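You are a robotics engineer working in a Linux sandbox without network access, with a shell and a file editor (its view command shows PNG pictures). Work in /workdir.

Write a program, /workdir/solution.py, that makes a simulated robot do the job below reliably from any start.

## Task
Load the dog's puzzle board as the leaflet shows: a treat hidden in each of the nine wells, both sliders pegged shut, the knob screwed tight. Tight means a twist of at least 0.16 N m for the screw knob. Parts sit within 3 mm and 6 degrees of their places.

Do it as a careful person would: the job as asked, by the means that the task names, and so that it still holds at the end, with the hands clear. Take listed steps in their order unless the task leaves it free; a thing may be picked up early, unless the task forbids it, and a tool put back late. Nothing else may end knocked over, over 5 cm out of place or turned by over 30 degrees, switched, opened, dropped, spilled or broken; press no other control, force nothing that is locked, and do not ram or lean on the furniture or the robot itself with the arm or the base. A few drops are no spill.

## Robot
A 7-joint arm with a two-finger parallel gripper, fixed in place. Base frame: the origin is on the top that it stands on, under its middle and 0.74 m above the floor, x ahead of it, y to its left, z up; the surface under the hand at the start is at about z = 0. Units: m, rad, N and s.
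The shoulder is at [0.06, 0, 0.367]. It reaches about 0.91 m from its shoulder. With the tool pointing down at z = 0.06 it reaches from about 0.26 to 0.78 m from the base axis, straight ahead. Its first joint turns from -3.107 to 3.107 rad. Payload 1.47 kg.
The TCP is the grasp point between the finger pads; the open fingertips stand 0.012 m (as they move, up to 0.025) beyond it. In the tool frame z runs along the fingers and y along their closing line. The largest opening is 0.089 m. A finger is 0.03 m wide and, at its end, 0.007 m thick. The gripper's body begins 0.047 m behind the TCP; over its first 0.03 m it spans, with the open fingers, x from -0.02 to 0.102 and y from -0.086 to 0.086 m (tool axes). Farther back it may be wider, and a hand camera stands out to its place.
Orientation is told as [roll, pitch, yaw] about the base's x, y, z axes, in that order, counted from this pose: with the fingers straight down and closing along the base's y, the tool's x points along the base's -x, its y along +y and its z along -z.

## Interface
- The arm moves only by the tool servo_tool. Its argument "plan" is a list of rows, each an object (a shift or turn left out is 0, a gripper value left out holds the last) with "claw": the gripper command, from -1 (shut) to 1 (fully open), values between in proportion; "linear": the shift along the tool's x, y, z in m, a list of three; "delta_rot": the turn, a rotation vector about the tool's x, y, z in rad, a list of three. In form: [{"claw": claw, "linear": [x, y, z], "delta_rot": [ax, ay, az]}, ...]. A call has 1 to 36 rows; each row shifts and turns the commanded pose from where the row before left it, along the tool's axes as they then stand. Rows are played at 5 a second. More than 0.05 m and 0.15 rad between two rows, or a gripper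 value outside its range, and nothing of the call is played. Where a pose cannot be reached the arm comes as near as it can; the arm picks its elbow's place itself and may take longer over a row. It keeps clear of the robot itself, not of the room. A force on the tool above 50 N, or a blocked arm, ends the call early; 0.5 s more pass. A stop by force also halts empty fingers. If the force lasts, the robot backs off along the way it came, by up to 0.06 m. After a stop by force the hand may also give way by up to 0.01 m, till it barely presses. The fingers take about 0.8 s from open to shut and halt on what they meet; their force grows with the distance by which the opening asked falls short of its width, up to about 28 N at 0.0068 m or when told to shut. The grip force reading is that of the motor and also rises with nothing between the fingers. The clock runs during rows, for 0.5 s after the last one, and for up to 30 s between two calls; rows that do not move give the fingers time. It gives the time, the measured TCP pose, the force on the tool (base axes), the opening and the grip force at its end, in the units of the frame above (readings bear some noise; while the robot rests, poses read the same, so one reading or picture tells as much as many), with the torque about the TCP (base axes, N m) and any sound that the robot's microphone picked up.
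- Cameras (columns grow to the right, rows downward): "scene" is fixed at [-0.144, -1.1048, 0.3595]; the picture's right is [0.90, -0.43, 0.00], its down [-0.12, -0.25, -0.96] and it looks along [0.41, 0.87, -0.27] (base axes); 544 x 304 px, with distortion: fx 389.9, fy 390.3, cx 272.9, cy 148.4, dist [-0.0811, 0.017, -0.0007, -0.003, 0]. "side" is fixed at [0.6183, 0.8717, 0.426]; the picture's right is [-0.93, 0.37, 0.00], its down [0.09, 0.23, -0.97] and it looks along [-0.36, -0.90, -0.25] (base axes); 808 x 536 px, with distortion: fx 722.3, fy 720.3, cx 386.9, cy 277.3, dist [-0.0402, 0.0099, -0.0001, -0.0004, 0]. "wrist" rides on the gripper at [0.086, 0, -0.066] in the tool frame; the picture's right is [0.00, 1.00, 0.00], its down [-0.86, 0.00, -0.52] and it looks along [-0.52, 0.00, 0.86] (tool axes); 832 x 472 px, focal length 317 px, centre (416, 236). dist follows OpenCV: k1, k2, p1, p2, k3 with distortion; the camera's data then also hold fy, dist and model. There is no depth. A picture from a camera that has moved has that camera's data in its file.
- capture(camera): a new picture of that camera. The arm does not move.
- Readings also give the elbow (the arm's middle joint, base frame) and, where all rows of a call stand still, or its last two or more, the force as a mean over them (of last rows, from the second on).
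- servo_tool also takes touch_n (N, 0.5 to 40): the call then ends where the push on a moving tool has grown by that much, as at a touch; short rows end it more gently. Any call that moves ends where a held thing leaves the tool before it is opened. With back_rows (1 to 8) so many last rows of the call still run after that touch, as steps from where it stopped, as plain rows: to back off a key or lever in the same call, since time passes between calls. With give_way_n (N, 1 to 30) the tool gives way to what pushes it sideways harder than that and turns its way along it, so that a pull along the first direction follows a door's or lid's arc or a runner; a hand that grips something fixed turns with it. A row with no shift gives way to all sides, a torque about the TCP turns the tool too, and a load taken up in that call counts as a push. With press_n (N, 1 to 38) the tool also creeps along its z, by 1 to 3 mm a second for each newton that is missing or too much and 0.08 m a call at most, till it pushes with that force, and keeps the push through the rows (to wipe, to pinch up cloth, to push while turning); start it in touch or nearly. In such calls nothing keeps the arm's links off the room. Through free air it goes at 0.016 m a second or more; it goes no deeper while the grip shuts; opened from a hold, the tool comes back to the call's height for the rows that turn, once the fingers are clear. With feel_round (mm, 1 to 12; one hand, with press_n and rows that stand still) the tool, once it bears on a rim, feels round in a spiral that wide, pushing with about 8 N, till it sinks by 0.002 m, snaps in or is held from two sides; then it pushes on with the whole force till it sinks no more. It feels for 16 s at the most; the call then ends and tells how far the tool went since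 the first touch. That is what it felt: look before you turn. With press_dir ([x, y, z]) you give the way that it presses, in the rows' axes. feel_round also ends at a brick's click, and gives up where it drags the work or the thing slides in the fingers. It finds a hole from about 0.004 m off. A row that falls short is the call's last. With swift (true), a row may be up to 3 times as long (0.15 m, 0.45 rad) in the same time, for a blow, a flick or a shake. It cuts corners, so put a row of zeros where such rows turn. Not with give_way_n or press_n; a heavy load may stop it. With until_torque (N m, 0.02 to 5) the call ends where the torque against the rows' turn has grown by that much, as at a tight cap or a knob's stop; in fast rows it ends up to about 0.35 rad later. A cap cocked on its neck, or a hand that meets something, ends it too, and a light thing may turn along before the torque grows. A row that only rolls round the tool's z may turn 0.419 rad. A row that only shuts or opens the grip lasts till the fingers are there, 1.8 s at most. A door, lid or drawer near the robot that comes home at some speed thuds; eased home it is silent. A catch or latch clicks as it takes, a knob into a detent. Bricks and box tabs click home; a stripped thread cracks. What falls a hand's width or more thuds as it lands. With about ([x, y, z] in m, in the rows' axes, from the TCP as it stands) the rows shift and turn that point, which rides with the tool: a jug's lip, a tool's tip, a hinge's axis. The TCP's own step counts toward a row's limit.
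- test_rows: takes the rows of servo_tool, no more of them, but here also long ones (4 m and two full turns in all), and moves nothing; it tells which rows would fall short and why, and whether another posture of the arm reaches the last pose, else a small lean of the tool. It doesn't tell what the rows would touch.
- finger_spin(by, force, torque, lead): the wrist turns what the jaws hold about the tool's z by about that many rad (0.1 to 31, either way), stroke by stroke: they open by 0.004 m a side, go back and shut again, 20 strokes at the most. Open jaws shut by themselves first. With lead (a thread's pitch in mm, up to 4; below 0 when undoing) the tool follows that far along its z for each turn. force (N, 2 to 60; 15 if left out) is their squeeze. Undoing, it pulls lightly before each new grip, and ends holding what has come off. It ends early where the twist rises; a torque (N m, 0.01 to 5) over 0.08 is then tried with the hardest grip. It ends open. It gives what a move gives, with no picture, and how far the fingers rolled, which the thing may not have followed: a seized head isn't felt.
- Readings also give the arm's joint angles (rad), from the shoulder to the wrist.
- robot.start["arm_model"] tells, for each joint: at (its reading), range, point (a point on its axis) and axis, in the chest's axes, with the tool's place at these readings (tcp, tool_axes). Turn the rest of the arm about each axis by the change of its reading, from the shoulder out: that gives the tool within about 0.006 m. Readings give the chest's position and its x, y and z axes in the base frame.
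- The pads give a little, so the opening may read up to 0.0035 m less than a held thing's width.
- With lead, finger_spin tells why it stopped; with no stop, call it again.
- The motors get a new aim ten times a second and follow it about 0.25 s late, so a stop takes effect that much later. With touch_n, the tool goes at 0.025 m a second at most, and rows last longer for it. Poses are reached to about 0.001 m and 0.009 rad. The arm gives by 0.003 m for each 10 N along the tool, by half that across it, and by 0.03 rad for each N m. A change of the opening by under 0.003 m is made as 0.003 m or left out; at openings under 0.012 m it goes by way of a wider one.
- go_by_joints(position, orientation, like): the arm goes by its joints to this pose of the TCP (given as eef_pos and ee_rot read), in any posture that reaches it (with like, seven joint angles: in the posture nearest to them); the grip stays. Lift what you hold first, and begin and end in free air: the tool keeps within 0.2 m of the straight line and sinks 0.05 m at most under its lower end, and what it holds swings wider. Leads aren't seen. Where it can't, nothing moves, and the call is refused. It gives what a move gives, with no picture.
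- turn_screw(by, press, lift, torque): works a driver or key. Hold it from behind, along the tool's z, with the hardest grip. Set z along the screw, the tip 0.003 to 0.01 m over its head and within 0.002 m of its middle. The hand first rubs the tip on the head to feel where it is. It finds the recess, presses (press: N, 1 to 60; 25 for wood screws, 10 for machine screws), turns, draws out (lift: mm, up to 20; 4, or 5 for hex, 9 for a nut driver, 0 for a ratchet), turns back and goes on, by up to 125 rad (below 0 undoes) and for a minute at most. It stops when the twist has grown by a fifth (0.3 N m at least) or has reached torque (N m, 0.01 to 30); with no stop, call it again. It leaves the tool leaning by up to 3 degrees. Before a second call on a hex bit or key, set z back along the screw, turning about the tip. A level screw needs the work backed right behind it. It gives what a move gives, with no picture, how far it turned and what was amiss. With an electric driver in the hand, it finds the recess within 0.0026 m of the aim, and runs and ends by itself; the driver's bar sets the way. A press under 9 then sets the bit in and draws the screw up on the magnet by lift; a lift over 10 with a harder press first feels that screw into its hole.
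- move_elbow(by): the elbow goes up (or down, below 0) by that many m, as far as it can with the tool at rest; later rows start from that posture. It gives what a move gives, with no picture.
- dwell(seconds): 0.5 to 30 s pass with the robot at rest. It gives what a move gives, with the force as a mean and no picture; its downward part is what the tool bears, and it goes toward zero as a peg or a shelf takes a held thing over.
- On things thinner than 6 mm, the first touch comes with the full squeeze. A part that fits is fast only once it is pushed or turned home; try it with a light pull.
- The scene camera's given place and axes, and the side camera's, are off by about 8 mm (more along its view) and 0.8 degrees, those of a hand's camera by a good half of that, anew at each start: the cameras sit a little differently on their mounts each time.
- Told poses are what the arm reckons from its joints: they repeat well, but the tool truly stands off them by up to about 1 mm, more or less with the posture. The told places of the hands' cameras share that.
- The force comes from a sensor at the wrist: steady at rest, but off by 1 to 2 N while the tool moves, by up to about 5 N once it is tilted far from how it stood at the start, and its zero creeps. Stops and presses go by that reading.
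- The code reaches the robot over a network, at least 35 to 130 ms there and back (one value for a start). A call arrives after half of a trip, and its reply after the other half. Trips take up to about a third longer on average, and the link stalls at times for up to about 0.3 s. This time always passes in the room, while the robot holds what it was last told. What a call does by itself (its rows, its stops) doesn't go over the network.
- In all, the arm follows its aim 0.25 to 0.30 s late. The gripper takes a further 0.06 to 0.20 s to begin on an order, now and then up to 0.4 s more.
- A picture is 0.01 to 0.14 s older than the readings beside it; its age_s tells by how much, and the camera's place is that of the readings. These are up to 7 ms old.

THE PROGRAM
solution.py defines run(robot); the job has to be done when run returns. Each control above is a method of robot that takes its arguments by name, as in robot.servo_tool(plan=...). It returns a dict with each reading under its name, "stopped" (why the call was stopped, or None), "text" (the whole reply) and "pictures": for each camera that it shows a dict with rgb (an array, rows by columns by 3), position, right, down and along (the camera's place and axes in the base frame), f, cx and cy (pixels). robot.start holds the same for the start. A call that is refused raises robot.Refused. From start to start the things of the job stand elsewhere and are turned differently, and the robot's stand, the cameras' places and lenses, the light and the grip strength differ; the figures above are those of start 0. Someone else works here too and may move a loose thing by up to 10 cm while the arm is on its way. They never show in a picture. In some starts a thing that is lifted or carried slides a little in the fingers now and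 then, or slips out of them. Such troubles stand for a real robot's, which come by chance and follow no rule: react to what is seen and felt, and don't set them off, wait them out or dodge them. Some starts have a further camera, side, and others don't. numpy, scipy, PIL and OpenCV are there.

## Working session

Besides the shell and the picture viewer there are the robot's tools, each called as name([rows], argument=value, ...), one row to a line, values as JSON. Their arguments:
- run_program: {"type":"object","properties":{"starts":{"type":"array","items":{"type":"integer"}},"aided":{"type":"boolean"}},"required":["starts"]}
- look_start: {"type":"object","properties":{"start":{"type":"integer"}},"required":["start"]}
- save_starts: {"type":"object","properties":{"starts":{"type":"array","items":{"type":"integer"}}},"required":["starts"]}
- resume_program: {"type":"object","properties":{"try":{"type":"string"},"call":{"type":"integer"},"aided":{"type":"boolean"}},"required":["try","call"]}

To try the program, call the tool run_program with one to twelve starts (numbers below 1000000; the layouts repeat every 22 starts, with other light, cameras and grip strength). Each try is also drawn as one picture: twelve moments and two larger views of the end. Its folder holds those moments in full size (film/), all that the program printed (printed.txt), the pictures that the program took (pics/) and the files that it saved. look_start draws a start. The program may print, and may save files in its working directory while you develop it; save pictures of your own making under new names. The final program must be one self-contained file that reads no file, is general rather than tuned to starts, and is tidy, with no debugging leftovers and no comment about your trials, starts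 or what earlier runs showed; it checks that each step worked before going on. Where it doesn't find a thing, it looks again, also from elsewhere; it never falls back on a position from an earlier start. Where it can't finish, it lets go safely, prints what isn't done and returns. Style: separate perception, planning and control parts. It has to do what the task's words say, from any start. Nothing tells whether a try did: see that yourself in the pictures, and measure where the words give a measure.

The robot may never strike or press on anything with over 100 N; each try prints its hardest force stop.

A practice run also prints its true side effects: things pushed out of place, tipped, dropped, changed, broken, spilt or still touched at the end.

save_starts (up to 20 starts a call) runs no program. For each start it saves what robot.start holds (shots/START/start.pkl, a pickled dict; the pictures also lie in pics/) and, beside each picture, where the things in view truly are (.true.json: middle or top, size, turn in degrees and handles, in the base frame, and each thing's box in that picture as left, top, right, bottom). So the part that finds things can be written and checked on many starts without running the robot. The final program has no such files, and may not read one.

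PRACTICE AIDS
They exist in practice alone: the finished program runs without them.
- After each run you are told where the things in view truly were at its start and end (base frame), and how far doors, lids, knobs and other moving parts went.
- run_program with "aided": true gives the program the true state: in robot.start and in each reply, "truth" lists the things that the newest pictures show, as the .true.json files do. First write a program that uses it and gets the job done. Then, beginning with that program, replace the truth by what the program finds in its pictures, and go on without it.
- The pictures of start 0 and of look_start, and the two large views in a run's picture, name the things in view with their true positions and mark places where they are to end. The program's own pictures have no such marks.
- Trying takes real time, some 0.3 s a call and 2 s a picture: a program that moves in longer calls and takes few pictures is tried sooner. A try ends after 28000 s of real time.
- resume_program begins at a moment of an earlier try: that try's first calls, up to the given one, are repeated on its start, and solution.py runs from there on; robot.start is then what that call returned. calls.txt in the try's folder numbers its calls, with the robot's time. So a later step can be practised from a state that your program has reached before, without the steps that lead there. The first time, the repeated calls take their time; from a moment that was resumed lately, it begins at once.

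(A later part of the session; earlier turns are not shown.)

```bash
cd /workdir && cat src/h_control.py && sed -n 1,330p src/i_job.py
```

```text
# =============================================================================
# Control: the arm, the jaws and the hand's camera
# =============================================================================

class Arm:
    """Turns poses into the robot's rows and keeps its latest readings."""

    def __init__(self, robot):
        self.robot = robot
        self.joints = Joints(robot.start)
        self.calibration = Calibration()
        self.bias = np.zeros(3)
        self.read(robot.start)

    def read(self, reply):
        self.reply = reply
        self.tool = shift(*(reply["eef_pos"] + self.bias))
        self.tool[:3, :3] = Rotation.from_euler("xyz", reply["ee_rot"]).as_matrix() @ np.diag([-1.0, 1.0, -1.0])
        self.posture = np.array(reply["joint angles"], float)
        self.opening = reply["opening"]
        self.force = np.array(reply["contact_force"], float)
        self.stopped = reply["stopped"]

    def rows(self, poses):
        steps = [inverse(a) @ b for a, b in zip([self.tool] + poses, poses)]
        return [{"linear": step[:3, 3].tolist(), "delta_rot": rotvec(step).tolist()} for step in steps]

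    def can_follow(self, poses):
        stride = int(np.ceil(len(poses) / 36))
        return "every row is in reach" in self.robot.test_rows(plan=self.rows(poses[::-stride][::-1]))["text"]

    def follow(self, poses, opening=None, **options):
        """Plays the poses as rows. Tells whether the tool got to the last one unhindered."""
        poses = [pose for a, b in zip([self.tool] + poses, poses) for pose in straight(a, b, 0.047, 0.143, even_shares)]
        for first in range(0, len(poses), 36):
            part = poses[first:first + 36]
            plan = self.rows(part)
            if opening is not None:
                plan[0]["claw"] = float(np.clip(2 * opening / FULL_OPENING - 1, -1, 1))
            self.read(self.robot.servo_tool(plan=plan, **options))
            error = inverse(part[-1]) @ self.tool
            if self.stopped or norm(error[:3, 3]) > 0.007 or norm(rotvec(error)) > 0.03:
                return False
        return True

    def line(self, goal, step=0.04, **options):
        return self.follow(straight(self.tool, goal, step), **options)

    def settle(self, goal):
        """Goes to a nearby pose and takes out what the joints' play leaves over."""
        self.line(goal, 0.02)
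        for _ in range(2):
            if gap(goal, self.tool) > 0.0005:
                self.follow([goal])

    def jaws(self, opening):
        self.follow([self.tool], opening)

    def twist(self, poses, torque):
        """Turns what the jaws hold. Tells whether the torque rose by that much."""
        self.follow(poses, touch_n=15, until_torque=torque)
        return "torque grew" in (self.stopped or "")

    def go_by_joints(self, goal, like):
        angles = Rotation.from_matrix(goal[:3, :3] @ np.diag([-1.0, 1.0, -1.0])).as_euler("xyz")
        self.read(self.robot.go_by_joints(position=goal[:3, 3].tolist(), orientation=angles.tolist(), like=list(like)))

    def swing_elbow(self, postures, leeway):
        """Goes through postures that have the tool where it is, in hops in which it strays no farther than leeway."""
        place = self.tool
        while postures:
            hop = max(1, len(list(itertools.takewhile(lambda p: self.joints.wander(self.posture, p) < leeway, postures))))
            if not self.hop(place, postures[hop - 1]):
                return
            postures = postures[hop:]

    def hop(self, goal, posture):
        """Goes by the joints, if the robot will. Tells whether it got there."""
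        try:
            self.go_by_joints(goal, posture.tolist())
        except self.robot.Refused:
            return False
        return not self.stopped

    def change_posture(self, goal):
        """Goes to the goal by the joints, ending with the elbow up and the last joint near its middle."""
        self.go_by_joints(goal, self.joints.easiest(goal).tolist())

    def look(self):
        """A picture of the hand's camera; the camera's pose is the steadier reading of the tool's, too."""
        reply = self.robot.capture(camera="wrist")
        self.opening = reply.get("opening", self.opening)
        view = View(reply["pictures"]["wrist"], self.opening, self.calibration)
        self.bias = view.tool[:3, 3] - self.reply["eef_pos"]
        self.tool = view.tool
        return view


# =============================================================================
# Control: moving and looking with the scene in mind
# =============================================================================

HIGH = 0.40


@dataclass(eq=False)
class Load:
    """The part in the hand, its pose in the tool's frame, the jaws' opening on it and the failures with it."""
    kind: Kind
    held: np.ndarray
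    opening: float
    misses: int = 0
    bumped: bool = False


class Mover:
    """Gets the hand about without touching anything, and keeps the scene up to date."""

    def __init__(self, robot):
        self.arm = Arm(robot)
        self.scene = Scene()
        self.load = self.lost = None
        self.vain_searches = 0
        self.stuck = False  # the latest journey didn't get to its goal

    def balls(self, opening=None):
        balls = [hand_balls(self.arm.opening)] + ([] if opening is None else [hand_balls(opening)])
        return np.vstack(balls + ([load_balls(self.load.kind, self.load.held)] if self.load else []))

    def room_at(self, poses):
        return clearances(np.array(poses), self.balls(), self.scene.obstacles()).min()

    def travel(self, goal, opening=None, slack=0.5):
        """Goes to a pose by a clear way. Tells whether there was one. An arm that stands badly may get worse by slack."""
        arm, obstacles = self.arm, self.scene.obstacles()
        limit = max(TOO_AWKWARD, arm.joints.awkwardness(arm.posture, obstacles) + slack)
        way, self.stuck = self.best_way(goal, opening, limit), True
        if way is None:
            return False
        while way:
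            self.ease_posture(way[:LOOKAHEAD])
            _, length, cost = arm.joints.leg(arm.posture, way, obstacles)
            if cost > limit:
                raise Setback("the arm can't go on from this posture")
            self.go_along(way[:length], opening)
            way = way[length:]
        self.stuck = False
        self.ease_posture()
        return True

    def best_way(self, goal, opening, limit):
        """The first clear way on which the arm stands easily, else a more awkward one within the limit, or None."""
        arm, obstacles, others = self.arm, self.scene.obstacles(), []
        for way in itertools.islice(routes(arm.tool, goal, self.balls(opening), obstacles), 0, 20, 2):
            cost = arm.joints.rehearse(arm.posture, way, obstacles)
            if cost < 0.6 and arm.can_follow(way):
                return way
            if 0.6 <= cost < limit:
                others.append((cost + 0.1 * len(others), way))
        return next((way for _, way in sorted(others, key=lambda other: other[0]) if arm.can_follow(way)), None)

    def go_along(self, poses, opening):
        """Follows poses through free air; an arm that is stopped on the way goes back along it."""
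        arm, passed = self.arm, [self.arm.tool] + poses
        arrived, reason = arm.follow(poses, opening), arm.stopped
        self.check_load()
        if not arrived:
            reached = int(np.argmin([np.abs(pose - arm.tool).sum() for pose in passed]))
            arm.follow(passed[:max(reached, 1)][::-1])
            self.check_load()
            raise Setback(f"the arm stopped on its way ({reason})")

    def ease_posture(self, ahead=()):
        """Swings the elbow to where it suits the tool's pose and those ahead, if the hand has room to sway a little."""
        arm, room = self.arm, self.room_at([self.arm.tool])
        if room > 0.006:
            arm.swing_elbow(arm.joints.best_swing(arm.posture, ahead, self.scene.obstacles()), min(room / 2, 0.012))
            self.check_load()

    def check_load(self):
        if self.load and (self.arm.opening < self.load.opening - 0.006 or "left the tool" in (self.arm.stopped or "")):
            kind, self.load = self.load.kind, None
            self.lose(kind, apply(self.arm.tool, (0, 0, 0.02)))
            raise Setback(f"the {kind.name} slipped out of the fingers")

    def lose(self, kind, place):
        """Notes a part that lies in an unknown way about there, to be looked for before anything else."""
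        self.scene.last_seen[kind] = place * (1, 1, 0)
        self.lost = kind

    def stand_off(self):
        """Goes high up, and there takes the arm's easiest posture."""
        arm, azimuth = self.arm, polar(self.arm.tool[:3, 3])[1]
        goals = [hand_pose(from_polar(radius, azimuth + more, 0.36), azimuth + more, 0.2)
                 for more in (0, 0.3, -0.3, 0.6, -0.6) for radius in (0.42, 0.52)]
        goals = [goal for goal in goals if self.room_at([goal]) > 0.055]
        if not any(self.travel(goal, slack=4.0) for goal in goals[:4]):
            rise = straight(arm.tool, raised(arm.tool, max(0.0, 0.3 - arm.tool[2, 3])))
            if self.room_at(rise) > 0:
                arm.follow(rise, touch_n=8)
        self.stuck = False
        for goal in sorted(goals, key=lambda goal: gap(goal, arm.tool)):
            if self.room_at(arm.joints.between(arm.posture, arm.joints.easiest(goal))) > 0.05:
                arm.change_posture(goal)
                return self.check_load()

    def observe(self):
        """Takes a picture and learns from it. Gives the picture and the board as that has it."""
        view = self.arm.look()
        self.check_load()
        if not view.calibrated:
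            return view, find_board(view, self.scene.board)
        hidden = np.zeros(view.shape, bool)
        if self.load:
            held = fit_held(view, self.load.kind, self.load.held, self.load.bumped)
            self.load.held = self.load.held if held is None else held
            hidden = view.silhouette(self.load.kind.at(view.tool @ self.load.held), 6)
        board = self.scene.track_board(view, hidden)
        self.scene.notice(view, hidden)
        return view, board

    def look_at(self, target, distance, swivelled=None, lean=None):
        """Observes a place, if that can be done, with the hand about so swivelled and leaning."""
        def wish(pose):
            turning = 0.3 * abs(swivel(pose) - swivel(self.arm.tool)) if swivelled is None else 3 * abs(swivel(pose) - swivelled)
            return turning + (0 if lean is None else 6 * abs(hand_angles(pose)[1] - lean))

        opening = None if self.load else FULL_OPENING
        for pose in viewpoints(np.asarray(target, float), distance, self.balls(opening), self.scene.obstacles(), wish)[:4]:
            if self.travel(pose, opening):
                return self.observe()
        return None, None

    def search_board(self):
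        """Looks down from high up, first at the start and then from farther along the table."""
        arm = self.arm
        radius, azimuth = polar(arm.tool[:3, 3])
        radius = np.clip(radius, 0.44, 0.48)
        arm.line(raised(arm.tool, max(0.0, HIGH - arm.tool[2, 3])), opening=FULL_OPENING)
        arm.change_posture(hand_pose(from_polar(radius, azimuth, HIGH), azimuth, 0.3))
        views, left = [], [azimuth + 0.4 * k for k in (1, -1, 2, -2, 3, -3, 4, -4)]
        while True:
            views.append(arm.look())
            arm.calibration = rough_balance(views[-1])
            views[-1].correct(arm.calibration)
            board = find_board(views[-1])
            if board is not None:
                return levelled(board), views
            table = find_table(views)[0]
            inward = [a for a in left if abs(a) < 2.4 and polygon_distance(from_polar(radius, a, 0)[None, :2], table) < -0.12]
            if not inward:
                raise Setback("the board isn't in sight")
            left.remove(inward[0])
            self.travel(hand_pose(from_polar(radius, inward[0], HIGH), inward[0], 0.3))

    def overview(self):
        """High views of the board and of the table beyond both its ends."""
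        spots = [apply(self.scene.board, (x, 0.06, 0)) for x in (-0.27, 0.02, 0.33)]
        spots.sort(key=lambda spot: polar(spot)[1])
        if norm(spots[0] - self.arm.tool[:3, 3]) > norm(spots[-1] - self.arm.tool[:3, 3]):
            spots.reverse()
        views = []
        for radius, azimuth in map(polar, spots):
            lean = float(np.interp(radius, (0.25, 0.55), (0.2, 0.5)))
            if self.travel(hand_pose(from_polar(np.clip(radius + 0.06, 0.44, 0.60), azimuth, HIGH), azimuth, lean)):
                views.append(self.arm.look())
        return views

    def survey(self):
        """Finds the board, the room's fixtures, the camera's calibration and the loose parts."""
        arm, scene = self.arm, self.scene
        scene.board, first = self.search_board()
        scene.map_room(first)
        seen = [(view, find_board(view, scene.board)) for view in self.overview()]
        scene.board = next((levelled(board) for _, board in seen[::-1] if board is not None), scene.board)
        scene.map_room(first + [view for view, _ in seen])
        for swivelled, distance in ((-1.7, 0.23), (0.0, 0.20), (1.7, 0.23)):
            seen.append(self.look_at(apply(scene.board, (0, 0.03, BOARD_TOP)), distance, swivelled, 0.0))
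        sightings = [(view, board) for view, board in seen if board is not None]
        if len(sightings) < 4:
            raise Setback("the board wasn't seen from enough sides")
        calibration, board, errors = calibrate(sightings)
        print('calibrated', calibration.mount[:3, 3] * 1e3, calibration.gains, errors * 1e3)  #DBG
        if errors.max() > 0.0035:
            raise Setback("the board didn't stay in one place")
        arm.calibration, scene.board = calibration, board
        for view in first:
            view.correct(calibration)
        for view in (view for view, _ in seen if view is not None):
            view.correct(calibration)
            scene.notice(view, view.fingers)
        for side in (1, -1):
            places = [t.pose[:3, 3] for t in scene.loose if side * apply(inverse(board), t.pose[:3, 3])[0] > 0]
            if places:
                self.look_at(np.mean(places, axis=0), 0.3, lean=0.0)
        print('loose', [len(scene.parts(k)) for k in KINDS])  #DBG

    def refind_board(self):
        """Looks for a board that isn't where it was, from higher up and from several sides."""
        for distance, swivelled in ((0.3, None), (0.38, 0.0), (0.38, 1.2), (0.38, -1.2)):
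            if self.look_at(self.scene.board[:3, 3], distance, swivelled)[1] is not None:
                return
        raise Setback("the board isn't in sight")

    def search(self, kind):
        """Looks for one more part of a kind: first where one went missing, then all over the table."""
        scene = self.scene
        origin, known, tried = scene.last_seen.get(kind, scene.board[:3, 3]), list(scene.loose), []
        spots = sorted((p for p in scene.table_points(0.2, 0.0) if 0.15 < polar(p)[0] < 0.9), key=lambda p: norm(p - origin))
        for spot, swivelled in [(origin, None), (origin, 1.2), (origin, -1.2)] + [(spot, None) for spot in spots]:
            view, board = self.look_at(spot, 0.28, swivelled)
            if view is None:
                continue
            for seat in SEATS:
                if seat.kind is kind and seat not in scene.filled and scene.shows_entered(view, board, seat):
                    return scene.filled.append(seat)
            known = [thing for thing in scene.loose if thing in known or thing.kind is not kind]
            places = [thing.pose[:3, 3] for thing in scene.parts(kind) if thing not in known]
            places += sorted((place for _, place in scene.unexplained(view, kind, scene.loose)), key=lambda p: norm(p - origin))
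            for place in places:
                if all(norm(place - other) > 0.025 for other in tried):
                    tried.append(place)
                    if self.examine(kind, place, known):
                        return
            if any(thing not in known for thing in scene.parts(kind)):
                return
        self.vain_searches += 1
        raise Setback(f"no {kind.name} is in sight")

    def examine(self, kind, place, known):
        """Looks at a place from several sides to learn how the part there lies. Tells whether one does."""
        scene, sights, masks = self.scene, [], []
        start = np.copysign(1.4, swivel(self.arm.tool))
        for distance, swivelled in itertools.product((0.19, 0.26), (start, 0.0, -start)):
            view, _ = self.look_at(place, distance, swivelled, -0.1)
            found = [] if view is None else [p for p in scene.unexplained(view, kind, known) if norm(p[1] - place) < 0.04]
            if found:
                masks.append(min(found, key=lambda patch: norm(patch[1] - place))[0])
                sights.append((view, (scene.explained(view, kind, known) | other_colours(view, kind)) & ~masks[-1]))
            elif view is not None and not masks and distance > 0.2:
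                return False
            if len(sights) == 3:
                break
        if len(sights) < 2 or np.ptp([view.eye for view, _ in sights], axis=0).max() < 0.05:
            return False
        pose = fit_stray(kind, sights, masks, scene.ground(carved=True))
        if pose is None:
            return False
        scene.loose = [t for t in scene.loose if t in known or gap(t.pose, pose) > 0.04]
        stands = tilt_of(pose) == 0 and pose[2, 3] < 0.002 + TRAY_FLOOR * (kind is TREAT)
        scene.loose.append(Thing(kind, pose, sights[-1][0], stray=not stands))
        return True

    def views_of(self, seat):
        """Pictures of a seat, each with the board as it has it: one from here, then more from other sides."""
        yield self.observe()
        for swivelled, lean in ((0.0, 0.3), (1.3, 0.1), (-1.3, 0.1), (0.0, -0.3)):
            yield self.look_at(apply(self.scene.board, (seat.x, seat.y, BOARD_TOP)), 0.2, swivelled, lean)

    def confirm(self, seat, shows):
        """Whether one of the pictures of a seat passes this test."""
        return any(shows(view, board, seat) for view, board in self.views_of(seat))


# =============================================================================
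# Control: taking and putting
# =============================================================================

TWIST = 0.22  # N m: a margin over the 0.16 that counts as tight
MISSES_IN_ONE_GRIP = 2  # after these a part is set down and taken anew
STROKES = 60  # at most; 24 whole ones take the knob down its thread


class Handler(Mover):
    def hover(self, grips):
        """Brings the open hand over the first of these grips that the arm gets to. Gives that grip, or None."""
        return next((grip for grip in grips[:6] if self.travel(grip.tool(HOVER), grip.width + JAW_PLAY)), None)

    def take(self, grips):
        """Takes a loose thing by one of these grips. Tells whether there was a way to one."""
        grip = self.hover(grips)
        if grip is None:
            return False
        thing = grip.thing
        self.sight(thing)
        if not grip.has_room(self.scene.obstacles(thing, carved=True)):
            raise Setback(f"something is in the way at the {thing.kind.name}")
        self.close_on(grip)
        if thing.stray and not self.ease_out(grip):
            self.back_off(grip, f"the {thing.kind.name} doesn't come free")
        self.scene.loose.remove(thing)
        self.arm.line(shift(*(grip.back * HOVER)) @ self.arm.tool, 0.02)
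        self.check_load()
        return True

    def sight(self, thing):
        """Measures the thing under the hand anew."""
        expected, name = thing.pose, thing.kind.name
        view, _ = self.observe()
        if thing.seen_in is not view:
            for swivelled, lean in ((0.8, 0.3), (-0.8, -0.2)):
                view, _ = self.look_at(expected[:3, 3], 0.2, swivelled, lean)
                if thing.seen_in is view or thing not in self.scene.loose:
                    break
            thing.misses += 1
            if thing in self.scene.loose and thing.seen_in is not view:
                self.scene.forget(thing)
            raise Setback(f"the {name} wasn't seen where it had been")
        print('  take', thing.pose[:3, 3], 'off', round(gap(expected, thing.pose) * 1e3, 1), round(np.degrees(norm(rotvec(inverse(expected) @ thing.pose)))), 'swivel/lean', round(swivel(view.tool), 2), round(hand_angles(view.tool)[1], 2), self.arm.reply['joint angles'])  #DBG
        if gap(expected, thing.pose) > 0.006 or norm(rotvec(inverse(expected) @ thing.pose)) > 0.2:
            raise Setback(f"the {name} lies otherwise than it seemed")

    def close_on(self, grip):
        """Comes down on a thing from above its grip and shuts the jaws on it."""
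        arm, kind = self.arm, grip.thing.kind
        arm.line(grip.tool(kind.height - kind.tips + 0.008), 0.02)
        arm.line(grip.tool(), 0.003, touch_n=6)
        if (arm.tool - grip.tool())[:3, 3] @ grip.back > 0.003:
            self.back_off(grip, f"the fingers met something at the {kind.name}")
        arm.jaws(0.0)
        offset = (inverse(arm.tool) @ grip.tool())[:3, 3]
        print('  gripped', arm.opening, arm.reply['grip_force'], offset * 1e3)  #DBG
        if not -0.0055 < arm.opening - grip.width < 0.002:
            self.back_off(grip, f"the jaws didn't close on the {kind.name}")
        self.load = Load(kind, shift(offset[0], 0, offset[2]) @ inverse(squared(kind, grip.pose)), arm.opening)
```

```bash
cd /workdir && sed -n 330,711p src/i_job.py
```

```text
    def ease_out(self, grip):
        """Draws a gripped thing gently out of where it lies. Tells whether it came; if not, it is back there."""
        start = self.arm.tool
        if self.arm.line(shift(*(grip.back * 0.012)) @ start, 0.003, touch_n=8):
            return True
        self.arm.line(start, 0.003, touch_n=8)
        return False

    def back_off(self, grip, reason):
        self.load = None
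        grip.thing.misses += 1
        self.arm.jaws(grip.width + JAW_PLAY)
        self.arm.line(shift(*(grip.back * HOVER)) @ self.arm.tool, 0.02)
        raise Setback(reason)

    def let_go(self, back=UP):
        arm = self.arm
        opening, self.load = self.load.opening + 0.010, None
        arm.jaws(opening)
        arm.line(shift(*(unit(back + 0.3 * UP) * (HOVER + 0.005))) @ arm.tool, 0.02)

    def lower_and_let_go(self):
        self.arm.line(raised(self.arm.tool, -self.arm.tool[2, 3]), 0.003, touch_n=4)
        self.let_go(-self.arm.tool[:3, 2])

    def set_down(self):
        """Sets the load down on a free spot of the table, as upright as the grip allows."""
        arm, scene, load = self.arm, self.scene, self.load
        tool, points = standing_pose(load.kind, load.held), scene.bare_points(0.075)
        places = resting_places(points, tool, arm.tool, self.balls(), scene.obstacles()) if len(points) else []
        place = next((place for place in places[:6] if self.travel(raised(place, 0.03))), None)
        if place is None:
            raise Setback(f"no way to set the {load.kind.name} down")
        self.observe()
        arm.line(raised(place, 0.012), 0.02)
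        arm.line(raised(place, -0.008), 0.002, touch_n=3)
        self.check_load()
        pose = arm.tool @ load.held
        print('  set down', pose[:3, 3], round(np.degrees(tilt_of(pose))), 'lean', hand_angles(arm.tool)[1], (arm.tool - place)[2, 3] * 1e3)  #DBG
        self.let_go(-arm.tool[:3, 2])
        if tilt_of(pose) < 0.1:
            scene.loose.append(Thing(load.kind, levelled(pose)))
        else:
            self.lose(load.kind, pose[:3, 3])

    def aim_at(self, seat, load):
        """Hovers over the seat and measures the board and the load. Gives the part's pose over the seat, at z = 0."""
        scene, board, refound = self.scene, self.scene.board, False
        height = shift(z=max(seat.rim, RAIL_TOP) + 0.014)
        for _ in range(5):
            yaw = best_turn(seat, board, load.held, load.opening, scene.obstacles())
            if yaw is None or not self.travel(board @ seat.entry(0) @ turn(z=yaw) @ height @ inverse(load.held)):
                raise Setback(f"no way to the place of the {seat.name}")
            view, board = self.observe()
            if board is None and not refound:
                self.refind_board()
                board, refound = scene.board, True
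                continue
            board = scene.board if board is None else board
            print('  aim', board[:3, 3], round(np.degrees(yaw_of(board)), 2), 'swivel', round(swivel(view.tool), 2), self.arm.reply['joint angles'])  #DBG
            entry = board @ seat.entry(0) @ turn(z=yaw)
            error = inverse(entry @ height) @ view.tool @ load.held
            if norm(error[:3, 3]) < 0.007 and norm(rotvec(error)) < 0.06:
                return board, entry
        raise Setback(f"the {seat.name} won't come over its place")

    def put(self, seat):
        """Brings the load into its seat and lets go of it there."""
        arm, load = self.arm, self.load
        board, entry = self.aim_at(seat, load)
        if seat.kind is KNOB and (norm(load.held[:2, 3]) > 0.0016 or tilt_of(turn(x=np.pi) @ load.held) > 0.05):
            load.misses = MISSES_IN_ONE_GRIP
            raise Setback("the knob sits off the hand's axis")
        if seat.kind is TREAT:
            grip = inverse(board @ seat.entry(0)) @ entry @ inverse(load.held)
            goal = entry @ shift(z=release_height(seat, board, grip, load.opening)) @ inverse(load.held)
            arm.settle(raised(goal, 0.006))
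            arm.line(goal, 0.003, touch_n=4)
            self.check_load()
            print('  down', (arm.tool - goal)[:3, 3] * 1e3, bool(arm.stopped))  #DBG
            if arm.tool[2, 3] > goal[2, 3] + 0.003:
                self.withdraw("the treat met the rim of its well")
        else:
            self.insert(seat, entry)
        if seat.slide:
            self.slide_shut(seat, board)
        if seat.kind is KNOB:
            self.start_thread()
        self.let_go()

    def withdraw(self, reason):
        self.arm.line(raised(self.arm.tool, 0.035), 0.004, touch_n=15)
        self.check_load()
        raise Setback(reason)

    def insert(self, seat, entry):
        """Lowers the load to the bottom of its seat; where it meets the rim, looks at it and tries a little aside."""
        arm, load, aimed = self.arm, self.load, self.load.held
        bottom = seat.floor + (THREAD_LENGTH if seat.kind is KNOB else 0.0)
        for probe in probes(seat, 0.0011 * load.misses):
            over, goal = (entry @ probe @ shift(z=z) @ inverse(load.held) for z in (seat.rim + 0.005, bottom))
            arm.settle(over)
            if self.push_home(goal, seat.rim - bottom):
                return
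            load.bumped = True
            if not arm.line(raised(arm.tool, over[2, 3] + 0.003 - arm.tool[2, 3]), 0.002, touch_n=12):
                break
            self.observe()
            if norm(rotvec(inverse(aimed) @ load.held)) > 0.06:
                break
        self.withdraw(f"the {seat.name} didn't go in")

    def push_home(self, goal, depth):
        """Goes down to the goal, so far under a rim. A part that is past the rim and rubs is pushed on harder.

        One that stops firmly a little early, well past the rim, hangs lower in the fingers than it seemed and is home.
        """
        arm, aim = self.arm, goal
        for step, force in ((0.002, 6), (0.001, 9), (0.001, 11), (0.001, 11), (0.001, 11)):
            arm.line(raised(aim, -0.001), step, touch_n=force)
            self.check_load()
            print('  down', (arm.tool - goal)[:3, 3] * 1e3, bool(arm.stopped), arm.force)  #DBG
            left = arm.tool[2, 3] - goal[2, 3]
            if left < 0.0016 or force > 6 and left > depth - 0.003:
                break
            aim = raised(arm.tool, -left)
        return left < np.clip(depth - 0.0045, 0.0016, 0.005)

    def slide_shut(self, seat, board):
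        """Runs a slider along its channel, just off the floor, to its place under the rails."""
        arm, along = self.arm, board[:3, 1]

        def left():
            return (board @ seat.home() - arm.tool @ self.load.held)[:3, 3] @ along

        floor = arm.tool[2, 3]
        for lift in (0.0006, 0.0006, 0.0, 0.001, -0.001, 0.0):
            begin = raised(arm.tool, floor + lift - arm.tool[2, 3])
            arm.follow(straight(begin, shift(*(along * left())) @ begin, 0.004), touch_n=8)
            self.check_load()
            print('  slide', round(left() * 1e3, 1), arm.force, bool(arm.stopped))  #DBG
            if abs(left()) < (0.002 if arm.stopped else 0.001):
                return
        arm.line(shift(*(along * (left() + seat.slide))) @ arm.tool, 0.004, touch_n=12)
        self.withdraw("the slider didn't run shut")

    def start_thread(self):
        """Turns the knob under a light press until two pulls show that its thread has caught."""
        arm = self.arm
        first = arm.tool
        for press in (0.0007, 0.0012, 0.0017):
            arm.twist(stroke(first, press), TWIST)
            self.check_load()
            seated = arm.tool
            if all(self.bears_pull(seated, force) for force in (4, 6)):
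                return
            arm.line(raised(first, 0.002), 0.002)
            arm.line(first, 0.001, touch_n=5)
        self.withdraw("the knob's thread didn't catch")

    def bears_pull(self, seated, force):
        """Whether the load stays down when it is pulled up with this force. If so, the hand is back where it was."""
        arm = self.arm
        arm.line(raised(seated, 0.005), 0.0005, touch_n=force)
        print('  thread', (arm.tool - seated)[:3, 3] * 1e3, arm.stopped and arm.stopped[:70])  #DBG
        if not arm.stopped or arm.tool[2, 3] > seated[2, 3] + 0.0025:
            return False
        arm.follow([seated])
        return True

    def screw_down(self):
        """Turns the knob stroke by stroke until it bears the twist. Tells whether it does; None if it isn't there."""
        arm, width = self.arm, KNOB.widths[0]
        grip = raised(grip_pose(KNOB, 0.0) @ shift(z=-tip_reach(width)), 0.001)
        _, entry = self.aim_at(KNOB_SEAT, Load(KNOB, inverse(grip), width))
        start = entry @ shift(z=KNOB_SEAT.floor) @ grip
        arm.jaws(width + JAW_PLAY)
        arm.line(raised(start, 0.018), 0.01)
        tight = None
        if arm.line(start, 0.003, touch_n=6):
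            tight = self.make_strokes(start, width)
        arm.line(raised(arm.tool, HOVER), 0.02)
        return tight

    def make_strokes(self, start, width):
        """The knob is tight once it has stopped one stroke and, in a new grip, a slow turn right at its beginning.

        Strokes that a sideways force stops show that the hand is off the knob's axis; a few of them end the attempt.
        """
        arm, posture, resisted, hindered = self.arm, self.arm.posture, False, 0
        for _ in range(STROKES):
            arm.hop(start, posture)
            arm.settle(start)
            arm.jaws(0.0)
            if abs(arm.opening - width) > 0.004:
                arm.jaws(width + JAW_PLAY)
                return None
            gripped = arm.tool
            poses = [gripped @ turn(z=0.01 * k) for k in range(1, 16)] if resisted else stroke(gripped, 0.0003)
            again, resisted = resisted, arm.twist(poses, TWIST)
            print('  stroke', (gripped - start)[:3, 3] * 1e3, (arm.tool - start)[:3, 3] * 1e3, round(rotvec(inverse(gripped) @ arm.tool)[2], 3), arm.force, arm.reply['wrist_torque'], arm.reply['joint angles'], arm.stopped and arm.stopped[:50])  #DBG
            hindered += bool(arm.stopped) and not resisted
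            arm.jaws(width + JAW_PLAY)
            if resisted and again:
                return True
            if hindered > 2:
                break
        return False


# =============================================================================
# The job
# =============================================================================

ATTEMPTS = 16  # for each step
VAIN_SEARCHES = 3  # of the whole table, in all


class Job(Handler):
    def __init__(self, robot):
        super().__init__(robot)
        self.shut, self.trims, self.tight = [], Counter(), False
        self.misplaced = None  # after the last look: the locked parts that aren't in their places

    def grips(self, kind, plan):
        """The grips that plan finds on the loose things of a kind; things and grips that have failed come later."""
        found = []
        for thing in self.scene.parts(kind):
            grips = plan(thing)
            first = thing.misses % max(len(grips), 1)
            found += (grips[first:] + grips[:first])[:4]
        return sorted(found, key=lambda g: g.cost + 2 * g.thing.misses + 3 * (g.thing.sightings < 2) - 10 * g.thing.stray)

    def fetch(self, seat):
        """Takes a part for a seat. One that can't go there in one grip is set down on the table instead."""
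        scene, kind = self.scene, seat.kind
        strays = [thing for thing in scene.parts(kind) if thing.stray]

        def direct(thing):
            usable = tilt_of(thing.pose) < 0.1 and (thing.stray or not strays)
            return grips_for(thing, seat, scene.board, scene.obstacles(thing)) if usable else []

        def by_table(thing):
            return regrips_for(thing, scene.obstacles(thing, carved=True)) if thing.stray or not strays else []

        if not self.take(self.grips(kind, direct)):
            if not self.take(self.grips(kind, by_table)):
                self.make_way(min(strays or scene.parts(kind), key=lambda thing: thing.misses))
            self.set_down()

    def make_way(self, thing):
        """For a thing that no grip gets at: first takes a new look at it, the next time takes a neighbour away."""
        scene = self.scene
        thing.misses += 1
        neighbours = sorted((t for t in scene.loose if t is not thing and gap(t.pose, thing.pose) < 0.11),
                            key=lambda t: gap(t.pose, thing.pose))
        for other in neighbours[:3] if thing.misses % 2 == 0 else ():
            if self.take(regrips_for(other, scene.obstacles(other, carved=True))):
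                return
        self.stand_off()
        self.look_at(thing.pose[:3, 3], 0.24)
        raise Setback(f"no way to a {thing.kind.name}")

    def fill(self, seat):
        """One attempt to fill a seat, or a step toward that."""
        scene = self.scene
        if self.load and (self.load.misses >= MISSES_IN_ONE_GRIP or self.load.kind is not seat.kind):
            self.set_down()
        if self.lost or not (self.load or scene.parts(seat.kind)):
            kind, self.lost = self.lost or seat.kind, None
            return self.search(kind)
        if not self.load:
            self.fetch(seat)
        if not self.load:
            return
        self.load.misses += 1
        self.put(seat)
        scene.filled.append(seat)
        if not seat.slide:
            self.check(seat, scene.shows_entered)

    def trim(self, seat):
        """Sees whether a slider is right at its place; one that has stayed short is run on by its handle."""
        scene = self.scene
        sightings = ((board, scene.seated(view, board, seat)) for view, board in self.views_of(seat))
        board, pose = next((sighting for sighting in sightings if sighting[1] is not None), (None, None))
        allowed = min(0.0015 + 0.0005 * self.trims[seat], 0.0025)
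        if pose is not None and abs((inverse(board @ seat.home()) @ pose)[1, 3]) < allowed:
            return self.shut.append(seat)
        self.strike_off(seat)
        grip = None if pose is None else self.hover(grips_for(Thing(SLIDER, pose), seat, board, scene.obstacles()))
        if grip is None:
            raise Setback("the slider isn't in its place")
        self.trims[seat] += 1
        self.close_on(grip)
        self.slide_shut(seat, board)
        self.let_go()
        scene.filled.append(seat)
        self.lost = None

    def tighten(self):
        tight = self.screw_down()
        if tight is None:
            self.strike_off(KNOB_SEAT)
        if not tight:
            raise Setback("the knob didn't get tight")
        self.check(KNOB_SEAT, self.scene.shows_filled)
        self.tight = True

    def check(self, seat, shows):
        if not self.confirm(seat, shows):
            self.strike_off(seat)
            raise Setback(f"the {seat.name} isn't in its place")

    def strike_off(self, seat):
        self.scene.filled.remove(seat)
        self.lose(seat.kind, apply(self.scene.board, (seat.x, seat.y, 0)))

    def inspect(self):
        """Looks the loaded board over. A cover or a peg that isn't in its place is struck off, to be put in anew."""
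        scene = self.scene
        doubtful = [seat for seat in scene.filled if seat.kind is not TREAT]
        for swivelled in (0.0, 1.5):
            if doubtful:
                view, board = self.look_at(scene.board[:3, 3] + BOARD_TOP * UP, 0.24, swivelled)
                doubtful = [seat for seat in doubtful if not scene.shows_filled(view, board, seat)]
        for seat in doubtful:
            if seat.kind in (CUP, BLOCK, PEG):
                self.check(seat, scene.shows_filled)
        locked = [seat for seat in doubtful if seat.kind not in (CUP, BLOCK, PEG)]
        self.misplaced = [seat for seat in locked if not self.confirm(seat, scene.shows_filled)]

    def next_step(self):
        """The next step in the leaflet's order, as a method and its arguments."""
        if self.arm.calibration.mount is None:
            return (self.survey,)
        for seat in SEATS:
            if seat not in self.scene.filled:
                return self.fill, seat
            if seat.slide and seat not in self.shut:
                return self.trim, seat
            if seat is KNOB_SEAT and not self.tight:
                return (self.tighten,)
        return (self.inspect,)

    def attempt(self, action, *arguments):
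        try:
            action(*arguments)
        except (Setback, self.arm.robot.Refused) as setback:
            print(f"Setback: {setback}.")

    def work(self):
        attempts = Counter()
        while self.misplaced is None:
            step = self.next_step()
            attempts[step] += 1
            if attempts[step] > ATTEMPTS or self.vain_searches > VAIN_SEARCHES:
                return
            print(step[0].__name__, *[(s.name, s.x) for s in step[1:]])  #DBG
            self.attempt(*step)
            self.attempt(self.ease_posture)
            if self.stuck or self.arm.joints.awkwardness(self.arm.posture, self.scene.obstacles()) > 3:
                self.attempt(self.stand_off)

    def clear_off(self):
        """Lets go of what is held, on a free spot or else on what is under it, and takes the hand away."""
        for action in (self.set_down, self.stand_off, self.set_down, self.lower_and_let_go):
            if self.load:
                self.attempt(action)
        self.attempt(self.stand_off)

    def undone(self):
        names = [seat.name for seat in SEATS if seat not in self.scene.filled or seat in (self.misplaced or ())]
        return names + ["tightening the knob"] * (not self.tight) + ["the last look"] * (self.misplaced is None)


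def run(robot):
    job = Job(robot)
    job.work()
    job.clear_off()
    print(f"Not done: {', '.join(job.undone())}." if job.undone() else "Done: the board is loaded.")
```

```bash
cd /workdir && cat tools/tr.sh; grep -n "tighten" -A200 runs/034_start1032/log.txt | grep -v "held\|seat " | cut -c1-260 | head -120
```

```text
#!/bin/bash
# tr.sh run from to [width]
awk -v a=$2 -v b=$3 '{n=$1; if ($1=="###") n=substr($2,2); if (n+0>=a && n+0<=b) print}' /workdir/runs/$1/trace.txt | sed -e 's/ | grip_force: [0-9.]*//; s/eef_pos/p/; s/contact_force/F/; s/wrist_torque/T/; s/joint angles/J/; s/; the commanded.*//; s/servo_tool //; s/ | mean force: [^|]*|/ |/; s/clock: [0-9.]* | //; s/ | stops so far[^|]*//; s/ee_rot/r/; s/opening/o/; s/, /,/g; s/the force on the tool changed by as much as was asked/touch/' | cut -c1-${4:-330}
143:[410 p66] tighten
144-[417 p67]   aim [ 0.247  0.069 -0.   ] -88.99 swivel 0.71 [1.159, -0.635, -1.269, 3.108, -1.23, 0.648, 0.042]
145-[424 p67]   stroke [ 1.003 -0.209  0.733] [ 1.003 -0.209  0.733] 0.042 [ 1.1 -0.5 -0.2] [-0.07, 0.01, -0.01] [1.456, -0.325, -1.552, 3.065, -1.312, 0.339, 0.18] stopped in row 2: the force on the tool changed by
146-[429 p67]   stroke [ 0.603 -0.209  0.233] [ 0.403  0.491 -0.167] 1.567 [ 2.3  3.3 -0.3] [-0.07, 0.08, 0.0] [1.255, -0.138, -1.264, 3.107, -1.044, 0.154, 1.539] None
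147-[434 p67]   stroke [ 0.803 -0.209  0.633] [0.403 0.191 0.333] 1.565 [ 2.7  2.6 -0.3] [-0.04, 0.01, 0.01] [1.243, -0.14, -1.264, 3.107, -1.077, 0.148, 1.555] None
148-[439 p67]   stroke [ 0.503 -0.109  0.233] [ 0.403  0.291 -0.067] 1.569 [ 2.8  3.3 -0.2] [0.06, -0.06, -0.01] [1.251, -0.133, -1.264, 3.108, -1.04, 0.145, 1.536] None
149-[446 p67]   stroke [ 0.403 -0.209  0.133] [ 0.503 -0.209  0.033] 0.181 [ 0.8 -0.3  0.4] [-0.08, 0.01, -0.03] [1.456, -0.271, -1.536, 3.07, -1.29, 0.286, 0.318] stopped in row 5: the force on the tool changed by
150-[451 p67]   stroke [0.803 0.091 0.033] [ 0.703  0.291 -0.167] 1.567 [ 2.  -3.1 -0.2] [0.12, -0.07, 0.01] [1.265, -0.138, -1.276, 3.107, -1.019, 0.152, 1.515] None
151-[458 p67]   stroke [ 0.303 -0.809  0.333] [ 0.303 -0.709  0.333] 0.009 [ 1.2 -0.4 -0.2] [-0.06, 0.01, -0.03] [1.454, -0.302, -1.56, 3.068, -1.342, 0.307, 0.168] stopped in row 2: the force on the tool changed by
152-[460 p67] Setback: the knob didn't get tight.
153:[461 p67] tighten
154-[465 p68]   aim [ 0.247  0.069 -0.   ] -89.03 swivel 0.71 [1.127, -0.599, -1.241, 3.114, -1.208, 0.607, 0.021]
155-[474 p68]   stroke [ 0.381 -0.391  0.304] [ 0.381 -0.291  0.204] 0.105 [ 0.8 -0.4  3.6] [-0.07, 0.01, -0.02] [1.415, -0.208, -1.477, 3.082, -1.229, 0.223, 0.199] stopped in row 4: the force on the tool changed by
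156-[481 p68]   stroke [ 0.581  0.009 -0.096] [ 0.581  0.109 -0.196] 0.156 [ 1.4  0.3 -0.2] [-0.1, -0.01, -0.02] [1.4, -0.188, -1.45, 3.086, -1.206, 0.206, 0.241] stopped in row 5: the force on the tool changed by
157-[488 p68]   stroke [ 0.881 -0.291  0.704] [0.781 0.009 0.404] 1.567 [0.9 0.3 4.4] [-0.07, 0.0, 0.0] [1.133, -0.122, -1.127, 3.121, -0.953, 0.129, 1.463] None
158-[495 p68]   stroke [0.881 0.309 0.204] [ 0.881  0.209 -0.096] 1.569 [ 3.5 -0.7 -0.2] [-0.11, 0.04, -0.03] [1.182, -0.119, -1.178, 3.112, -1.009, 0.133, 1.511] None
159-[502 p68]   stroke [ 0.481 -0.491 -0.296] [ 0.381  0.609 -0.696] 1.578 [-0.5  0.3  1.8] [-0.07, 0.02, 0.01] [1.213, -0.117, -1.213, 3.115, -0.993, 0.126, 1.501] None
160-[507 p68]   stroke [ 0.581 -0.191 -0.296] [ 0.481  0.309 -0.596] 1.567 [1.8 4.  0. ] [-0.13, 0.07, 0.02] [1.155, -0.108, -1.145, 3.115, -0.988, 0.12, 1.503] None
161-[514 p68]   stroke [ 0.581 -0.691  0.304] [0.381 0.509 0.204] 1.572 [4. 1. 0.] [-0.09, 0.03, -0.02] [1.175, -0.122, -1.175, 3.115, -1.014, 0.133, 1.515] None
162-[521 p68]   stroke [ 0.581 -0.491  0.204] [-0.119  0.609 -0.096] 1.568 [ 2.1  4.4 -0.2] [-0.1, 0.04, 0.01] [1.169, -0.12, -1.162, 3.114, -1.014, 0.134, 1.524] None
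163-[526 p68]   stroke [ 0.481 -0.791 -0.396] [-0.119  0.709 -0.696] 1.568 [ 2.4  4.3 -0.1] [-0.06, 0.01, -0.01] [1.166, -0.108, -1.161, 3.119, -0.983, 0.115, 1.492] None
164-[533 p68]   stroke [0.781 0.209 0.204] [ 0.881  0.309 -0.096] 1.562 [0.  0.7 0.3] [-0.05, -0.02, -0.01] [1.169, -0.119, -1.157, 3.115, -0.962, 0.134, 1.471] None
165-[538 p68]   stroke [ 0.781 -0.091  0.104] [ 0.881 -0.091  0.104] 0.107 [ 1.3  0.8 -0.1] [-0.04, -0.09, -0.04] [1.401, -0.202, -1.461, 3.084, -1.201, 0.215, 0.178] stopped in row 4: the force on the tool changed by
166-[540 p68] Setback: the knob didn't get tight.
167:[541 p68] tighten
168-[545 p69]   aim [ 0.247  0.069 -0.   ] -89.0 swivel 0.71 [1.15, -0.642, -1.269, 3.112, -1.229, 0.651, 0.035]
169-[552 p69]   stroke [ 0.621 -0.553  0.406] [ 0.621 -0.453  0.306] 0.038 [0.5 1.  1.3] [-0.08, -0.02, -0.03] [1.459, -0.319, -1.56, 3.065, -1.34, 0.33, 0.202] stopped in row 3: the force on the tool changed by
170-[557 p69]   stroke [ 0.221 -0.453 -0.494] [-0.079 -0.053 -0.894] 1.57 [-0.2  1.   0.4] [-0.08, -0.01, -0.01] [1.26, -0.124, -1.281, 3.11, -1.056, 0.131, 1.536] None
171-[563 p69]   stroke [ 0.221 -0.353 -0.194] [ 0.221 -0.153 -0.594] 1.569 [ 0.2  1.1 -0.2] [-0.08, 0.01, 0.0] [1.251, -0.129, -1.269, 3.11, -1.045, 0.14, 1.529] None
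172-[569 p69]   stroke [ 0.321 -0.153  0.106] [ 0.221 -0.153  0.006] 0.071 [-0.3  0.4  2.7] [-0.1, -0.02, -0.03] [1.456, -0.286, -1.553, 3.07, -1.328, 0.293, 0.223] stopped in row 3: the force on the tool changed by
173-[574 p69]   stroke [ 0.321  0.147 -0.094] [ 0.421 -0.253 -0.394] 1.567 [ 2.4 -1.8 -0.2] [-0.08, -0.03, 0.0] [1.281, -0.14, -1.299, 3.103, -1.079, 0.157, 1.564] None
174-[580 p69]   stroke [ 0.421 -0.153  0.206] [ 0.421 -0.153  0.106] 0.003 [ 0.4 -0.1  1.8] [-0.09, -0.03, -0.03] [1.463, -0.304, -1.56, 3.067, -1.328, 0.312, 0.168] stopped in row 2: the force on the tool changed by
175-[582 p69] Setback: the knob didn't get tight.
176:[583 p69] tighten
177-[587 p70]   aim [ 0.246  0.068 -0.   ] -88.98 swivel 0.71 [1.169, -0.663, -1.297, 3.103, -1.251, 0.675, 0.045]
178-[594 p70]   stroke [ 0.624 -0.64   0.172] [ 0.524 -0.54   0.072] 0.193 [ 0.5  1.1 -0.3] [-0.07, -0.04, -0.05] [1.459, -0.353, -1.581, 3.065, -1.384, 0.356, 0.377] stopped in row 6: the force on the tool changed by
179-[599 p70]   stroke [ 0.824 -0.24   0.072] [ 0.624  0.36  -0.228] 1.574 [ 1.7  3.8 -0.5] [-0.03, -0.08, -0.02] [1.335, -0.164, -1.37, 3.098, -1.108, 0.176, 1.58] None
180-[606 p70]   stroke [ 0.424 -0.54   0.072] [ 0.324 -0.44  -0.028] 0.15 [ 0.9  1.  -0.4] [-0.06, -0.04, -0.05] [1.457, -0.347, -1.574, 3.065, -1.374, 0.354, 0.328] stopped in row 5: the force on the tool changed by
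181-[612 p70]   stroke [ 0.324 -0.74   0.072] [ 0.224  0.76  -0.428] 1.569 [ 2.3  4.6 -0.3] [-0.14, 0.03, 0.01] [1.337, -0.159, -1.363, 3.098, -1.122, 0.176, 1.602] None
182-[619 p70]   stroke [ 0.824 -0.14   0.272] [ 0.824 -0.14   0.172] 0.199 [-0.6 -0.2  1. ] [-0.06, -0.05, -0.06] [1.464, -0.346, -1.574, 3.063, -1.372, 0.354, 0.38] stopped in row 6: the force on the tool changed by
183-[621 p70] Setback: the knob didn't get tight.
184:[622 p70] tighten
185-[626 p71]   aim [ 0.246  0.068 -0.   ] -88.96 swivel 0.71 [1.178, -0.698, -1.318, 3.107, -1.285, 0.71, 0.07]
186-[635 p71]   stroke [ 0.751 -0.109  0.203] [ 0.451  0.191 -0.097] 1.569 [ 1.3  2.8 -0.4] [0.02, -0.05, -0.02] [1.447, -0.262, -1.536, 3.074, -1.299, 0.271, 1.7] None
187-[642 p71]   stroke [ 0.651 -0.809 -0.197] [ 0.051  0.691 -0.697] 1.572 [ 2.3  4.5 -0.4] [-0.13, -0.02, -0.02] [1.452, -0.258, -1.538, 3.074, -1.304, 0.265, 1.717] None
188-[649 p71]   stroke [ 0.251 -0.709  0.203] [0.051 0.691 0.003] 1.572 [ 0.4  6.  -0.4] [-0.16, -0.02, -0.01] [1.445, -0.257, -1.524, 3.075, -1.302, 0.269, 1.724] None
189-[656 p71]   stroke [ 0.551 -0.309  0.703] [0.451 0.291 0.303] 1.572 [ 2.3 -1.  -0.4] [-0.05, -0.07, -0.01] [1.426, -0.253, -1.506, 3.077, -1.286, 0.264, 1.705] None
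190-[662 p71]   stroke [ 0.651 -0.409  0.203] [ 0.651 -0.309  0.103] 0.181 [ 0.4 -0.3  0.9] [-0.11, -0.07, -0.06] [1.464, -0.431, -1.607, 3.058, -1.436, 0.431, 0.391] stopped in row 5: the force on the tool changed by
191-[667 p71]   stroke [ 0.851 -0.309 -0.297] [ 0.351  0.391 -0.397] 1.557 [ 2.6  2.5 -0.4] [-0.12, -0.05, 0.1] [1.447, -0.246, -1.525, 3.075, -1.269, 0.257, 1.676] None
192-[674 p71]   stroke [0.951 0.091 0.003] [0.951 0.091 0.003] 0.104 [-0.2  0.7  0.1] [-0.09, -0.02, -0.14] [1.47, -0.447, -1.616, 3.054, -1.433, 0.447, 0.309] stopped in row 3: the torque grew by the amount as
193-[679 p71]   stroke [ 0.551 -0.209  0.003] [ 0.551 -0.309  0.003] 0.016 [-0.3  0.9  0.4] [-0.08, -0.05, -0.06] [1.464, -0.449, -1.616, 3.056, -1.438, 0.449, 0.222] stopped in row 4: the torque grew by the amount as
195-[683 p72] fill ('block', -0.045)
196-[689 p73]   take [ 0.282 -0.15   0.   ] off 1.3 0 swivel/lean 0.63 -0.3 [-0.363, 0.161, -0.138, 2.721, -0.274, 0.536, -0.29]
197-[692 p73]   gripped 0.0607 21.1 [ 0.209 -0.443  0.232]
199-[697 p74]   aim [ 0.246  0.069 -0.   ] -88.99 swivel -0.72 [0.717, -0.154, -0.089, 3.082, 0.335, 0.487, 0.291]
200-[699 p74]   down [-0.178 -0.542  0.103] True [-1.2  0.  -0.4]
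202-[702 p75] fill ('block', 0.045)
203-[707 p76]   take [ 0.262 -0.257  0.   ] off 0.4 1 swivel/lean 0.9 -0.3 [-0.724, 0.274, -0.077, 2.543, -0.356, 0.572, -0.485]
204-[710 p76]   gripped 0.0607 20.9 [-0.207  0.535 -0.243]
205-[711 p76] Setback: the block slipped out of the fingers.
206-[711 p76] fill ('block', 0.045)
208-[728 p81] fill ('block', 0.045)
209-[731 p82]   take [ 0.235 -0.331  0.   ] off 0.7 0 swivel/lean 1.14 -0.3 [-0.834, 0.346, -0.148, 2.438, -0.396, 0.548, -0.682]
210-[734 p82]   gripped 0.0607 21.2 [ 0.355  0.375 -0.254]
212-[742 p83]   aim [ 0.246  0.069 -0.   ] -88.89 swivel -0.17 [1.054, -0.559, -1.379, 3.117, -0.969, 0.768, 0.702]
213-[746 p83]   down [-0.162 -0.309 -0.185] True [-0.9 -0.7  3. ]
215-[750 p84] fill ('cup', -0.064)
216-[757 p85]   take [ 0.352 -0.362 -0.   ] off 0.7 0 swivel/lean -0.1 -0.16 [-0.675, 0.483, -0.225, 2.098, 0.183, 0.737, -0.031]
217-[760 p85]   gripped 0.0161 20.8 [ 0.005  0.686 -0.04 ]
219-[765 p86]   aim [0.246 0.068 0.   ] -88.96 swivel 0.05 [0.098, 0.005, 0.394, 2.77, -0.009, 0.515, -0.038]
220-[769 p86]   down [ 0.528 -0.322  0.212] False [-1.  -0.4  2.8]
222-[773 p87] fill ('cup', 0.0)
223-[777 p88]   take [ 0.345 -0.187 -0.   ] off 0.6 0 swivel/lean 0.07 -0.15 [-0.471, 0.188, -0.099, 2.574, 0.017, 0.531, -0.077]
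224-[780 p88]   gripped 0.0161 20.9 [-0.283 -0.742 -0.519]
226-[785 p89]   aim [0.246 0.069 0.   ] -88.95 swivel 0.01 [0.305, -0.049, -0.031, 2.855, -0.003, 0.48, -0.003]
227-[789 p89]   down [ 0.462 -0.134 -0.095] False [-0.3  1.3  1.7]
229-[792 p90] fill ('cup', 0.064)
230-[796 p91]   take [ 0.355 -0.26  -0.   ] off 0.4 0 swivel/lean -0.11 -0.15 [-0.67, 0.3, -0.058, 2.393, 0.058, 0.593, 0.063]
231-[799 p91]   gripped 0.0156 21.1 [-0.283 -0.597  0.101]
233-[804 p92]   aim [0.246 0.069 0.   ] -88.97 swivel -0.0 [-0.052, -0.084, 0.08, 2.887, 0.023, 0.48, -0.014]
234-[808 p92]   down [-0.127  0.295 -0.393] False [-0.5  0.   1.6]
236-[811 p93] inspect
248-[818 p94] Done: the board is loaded.
```

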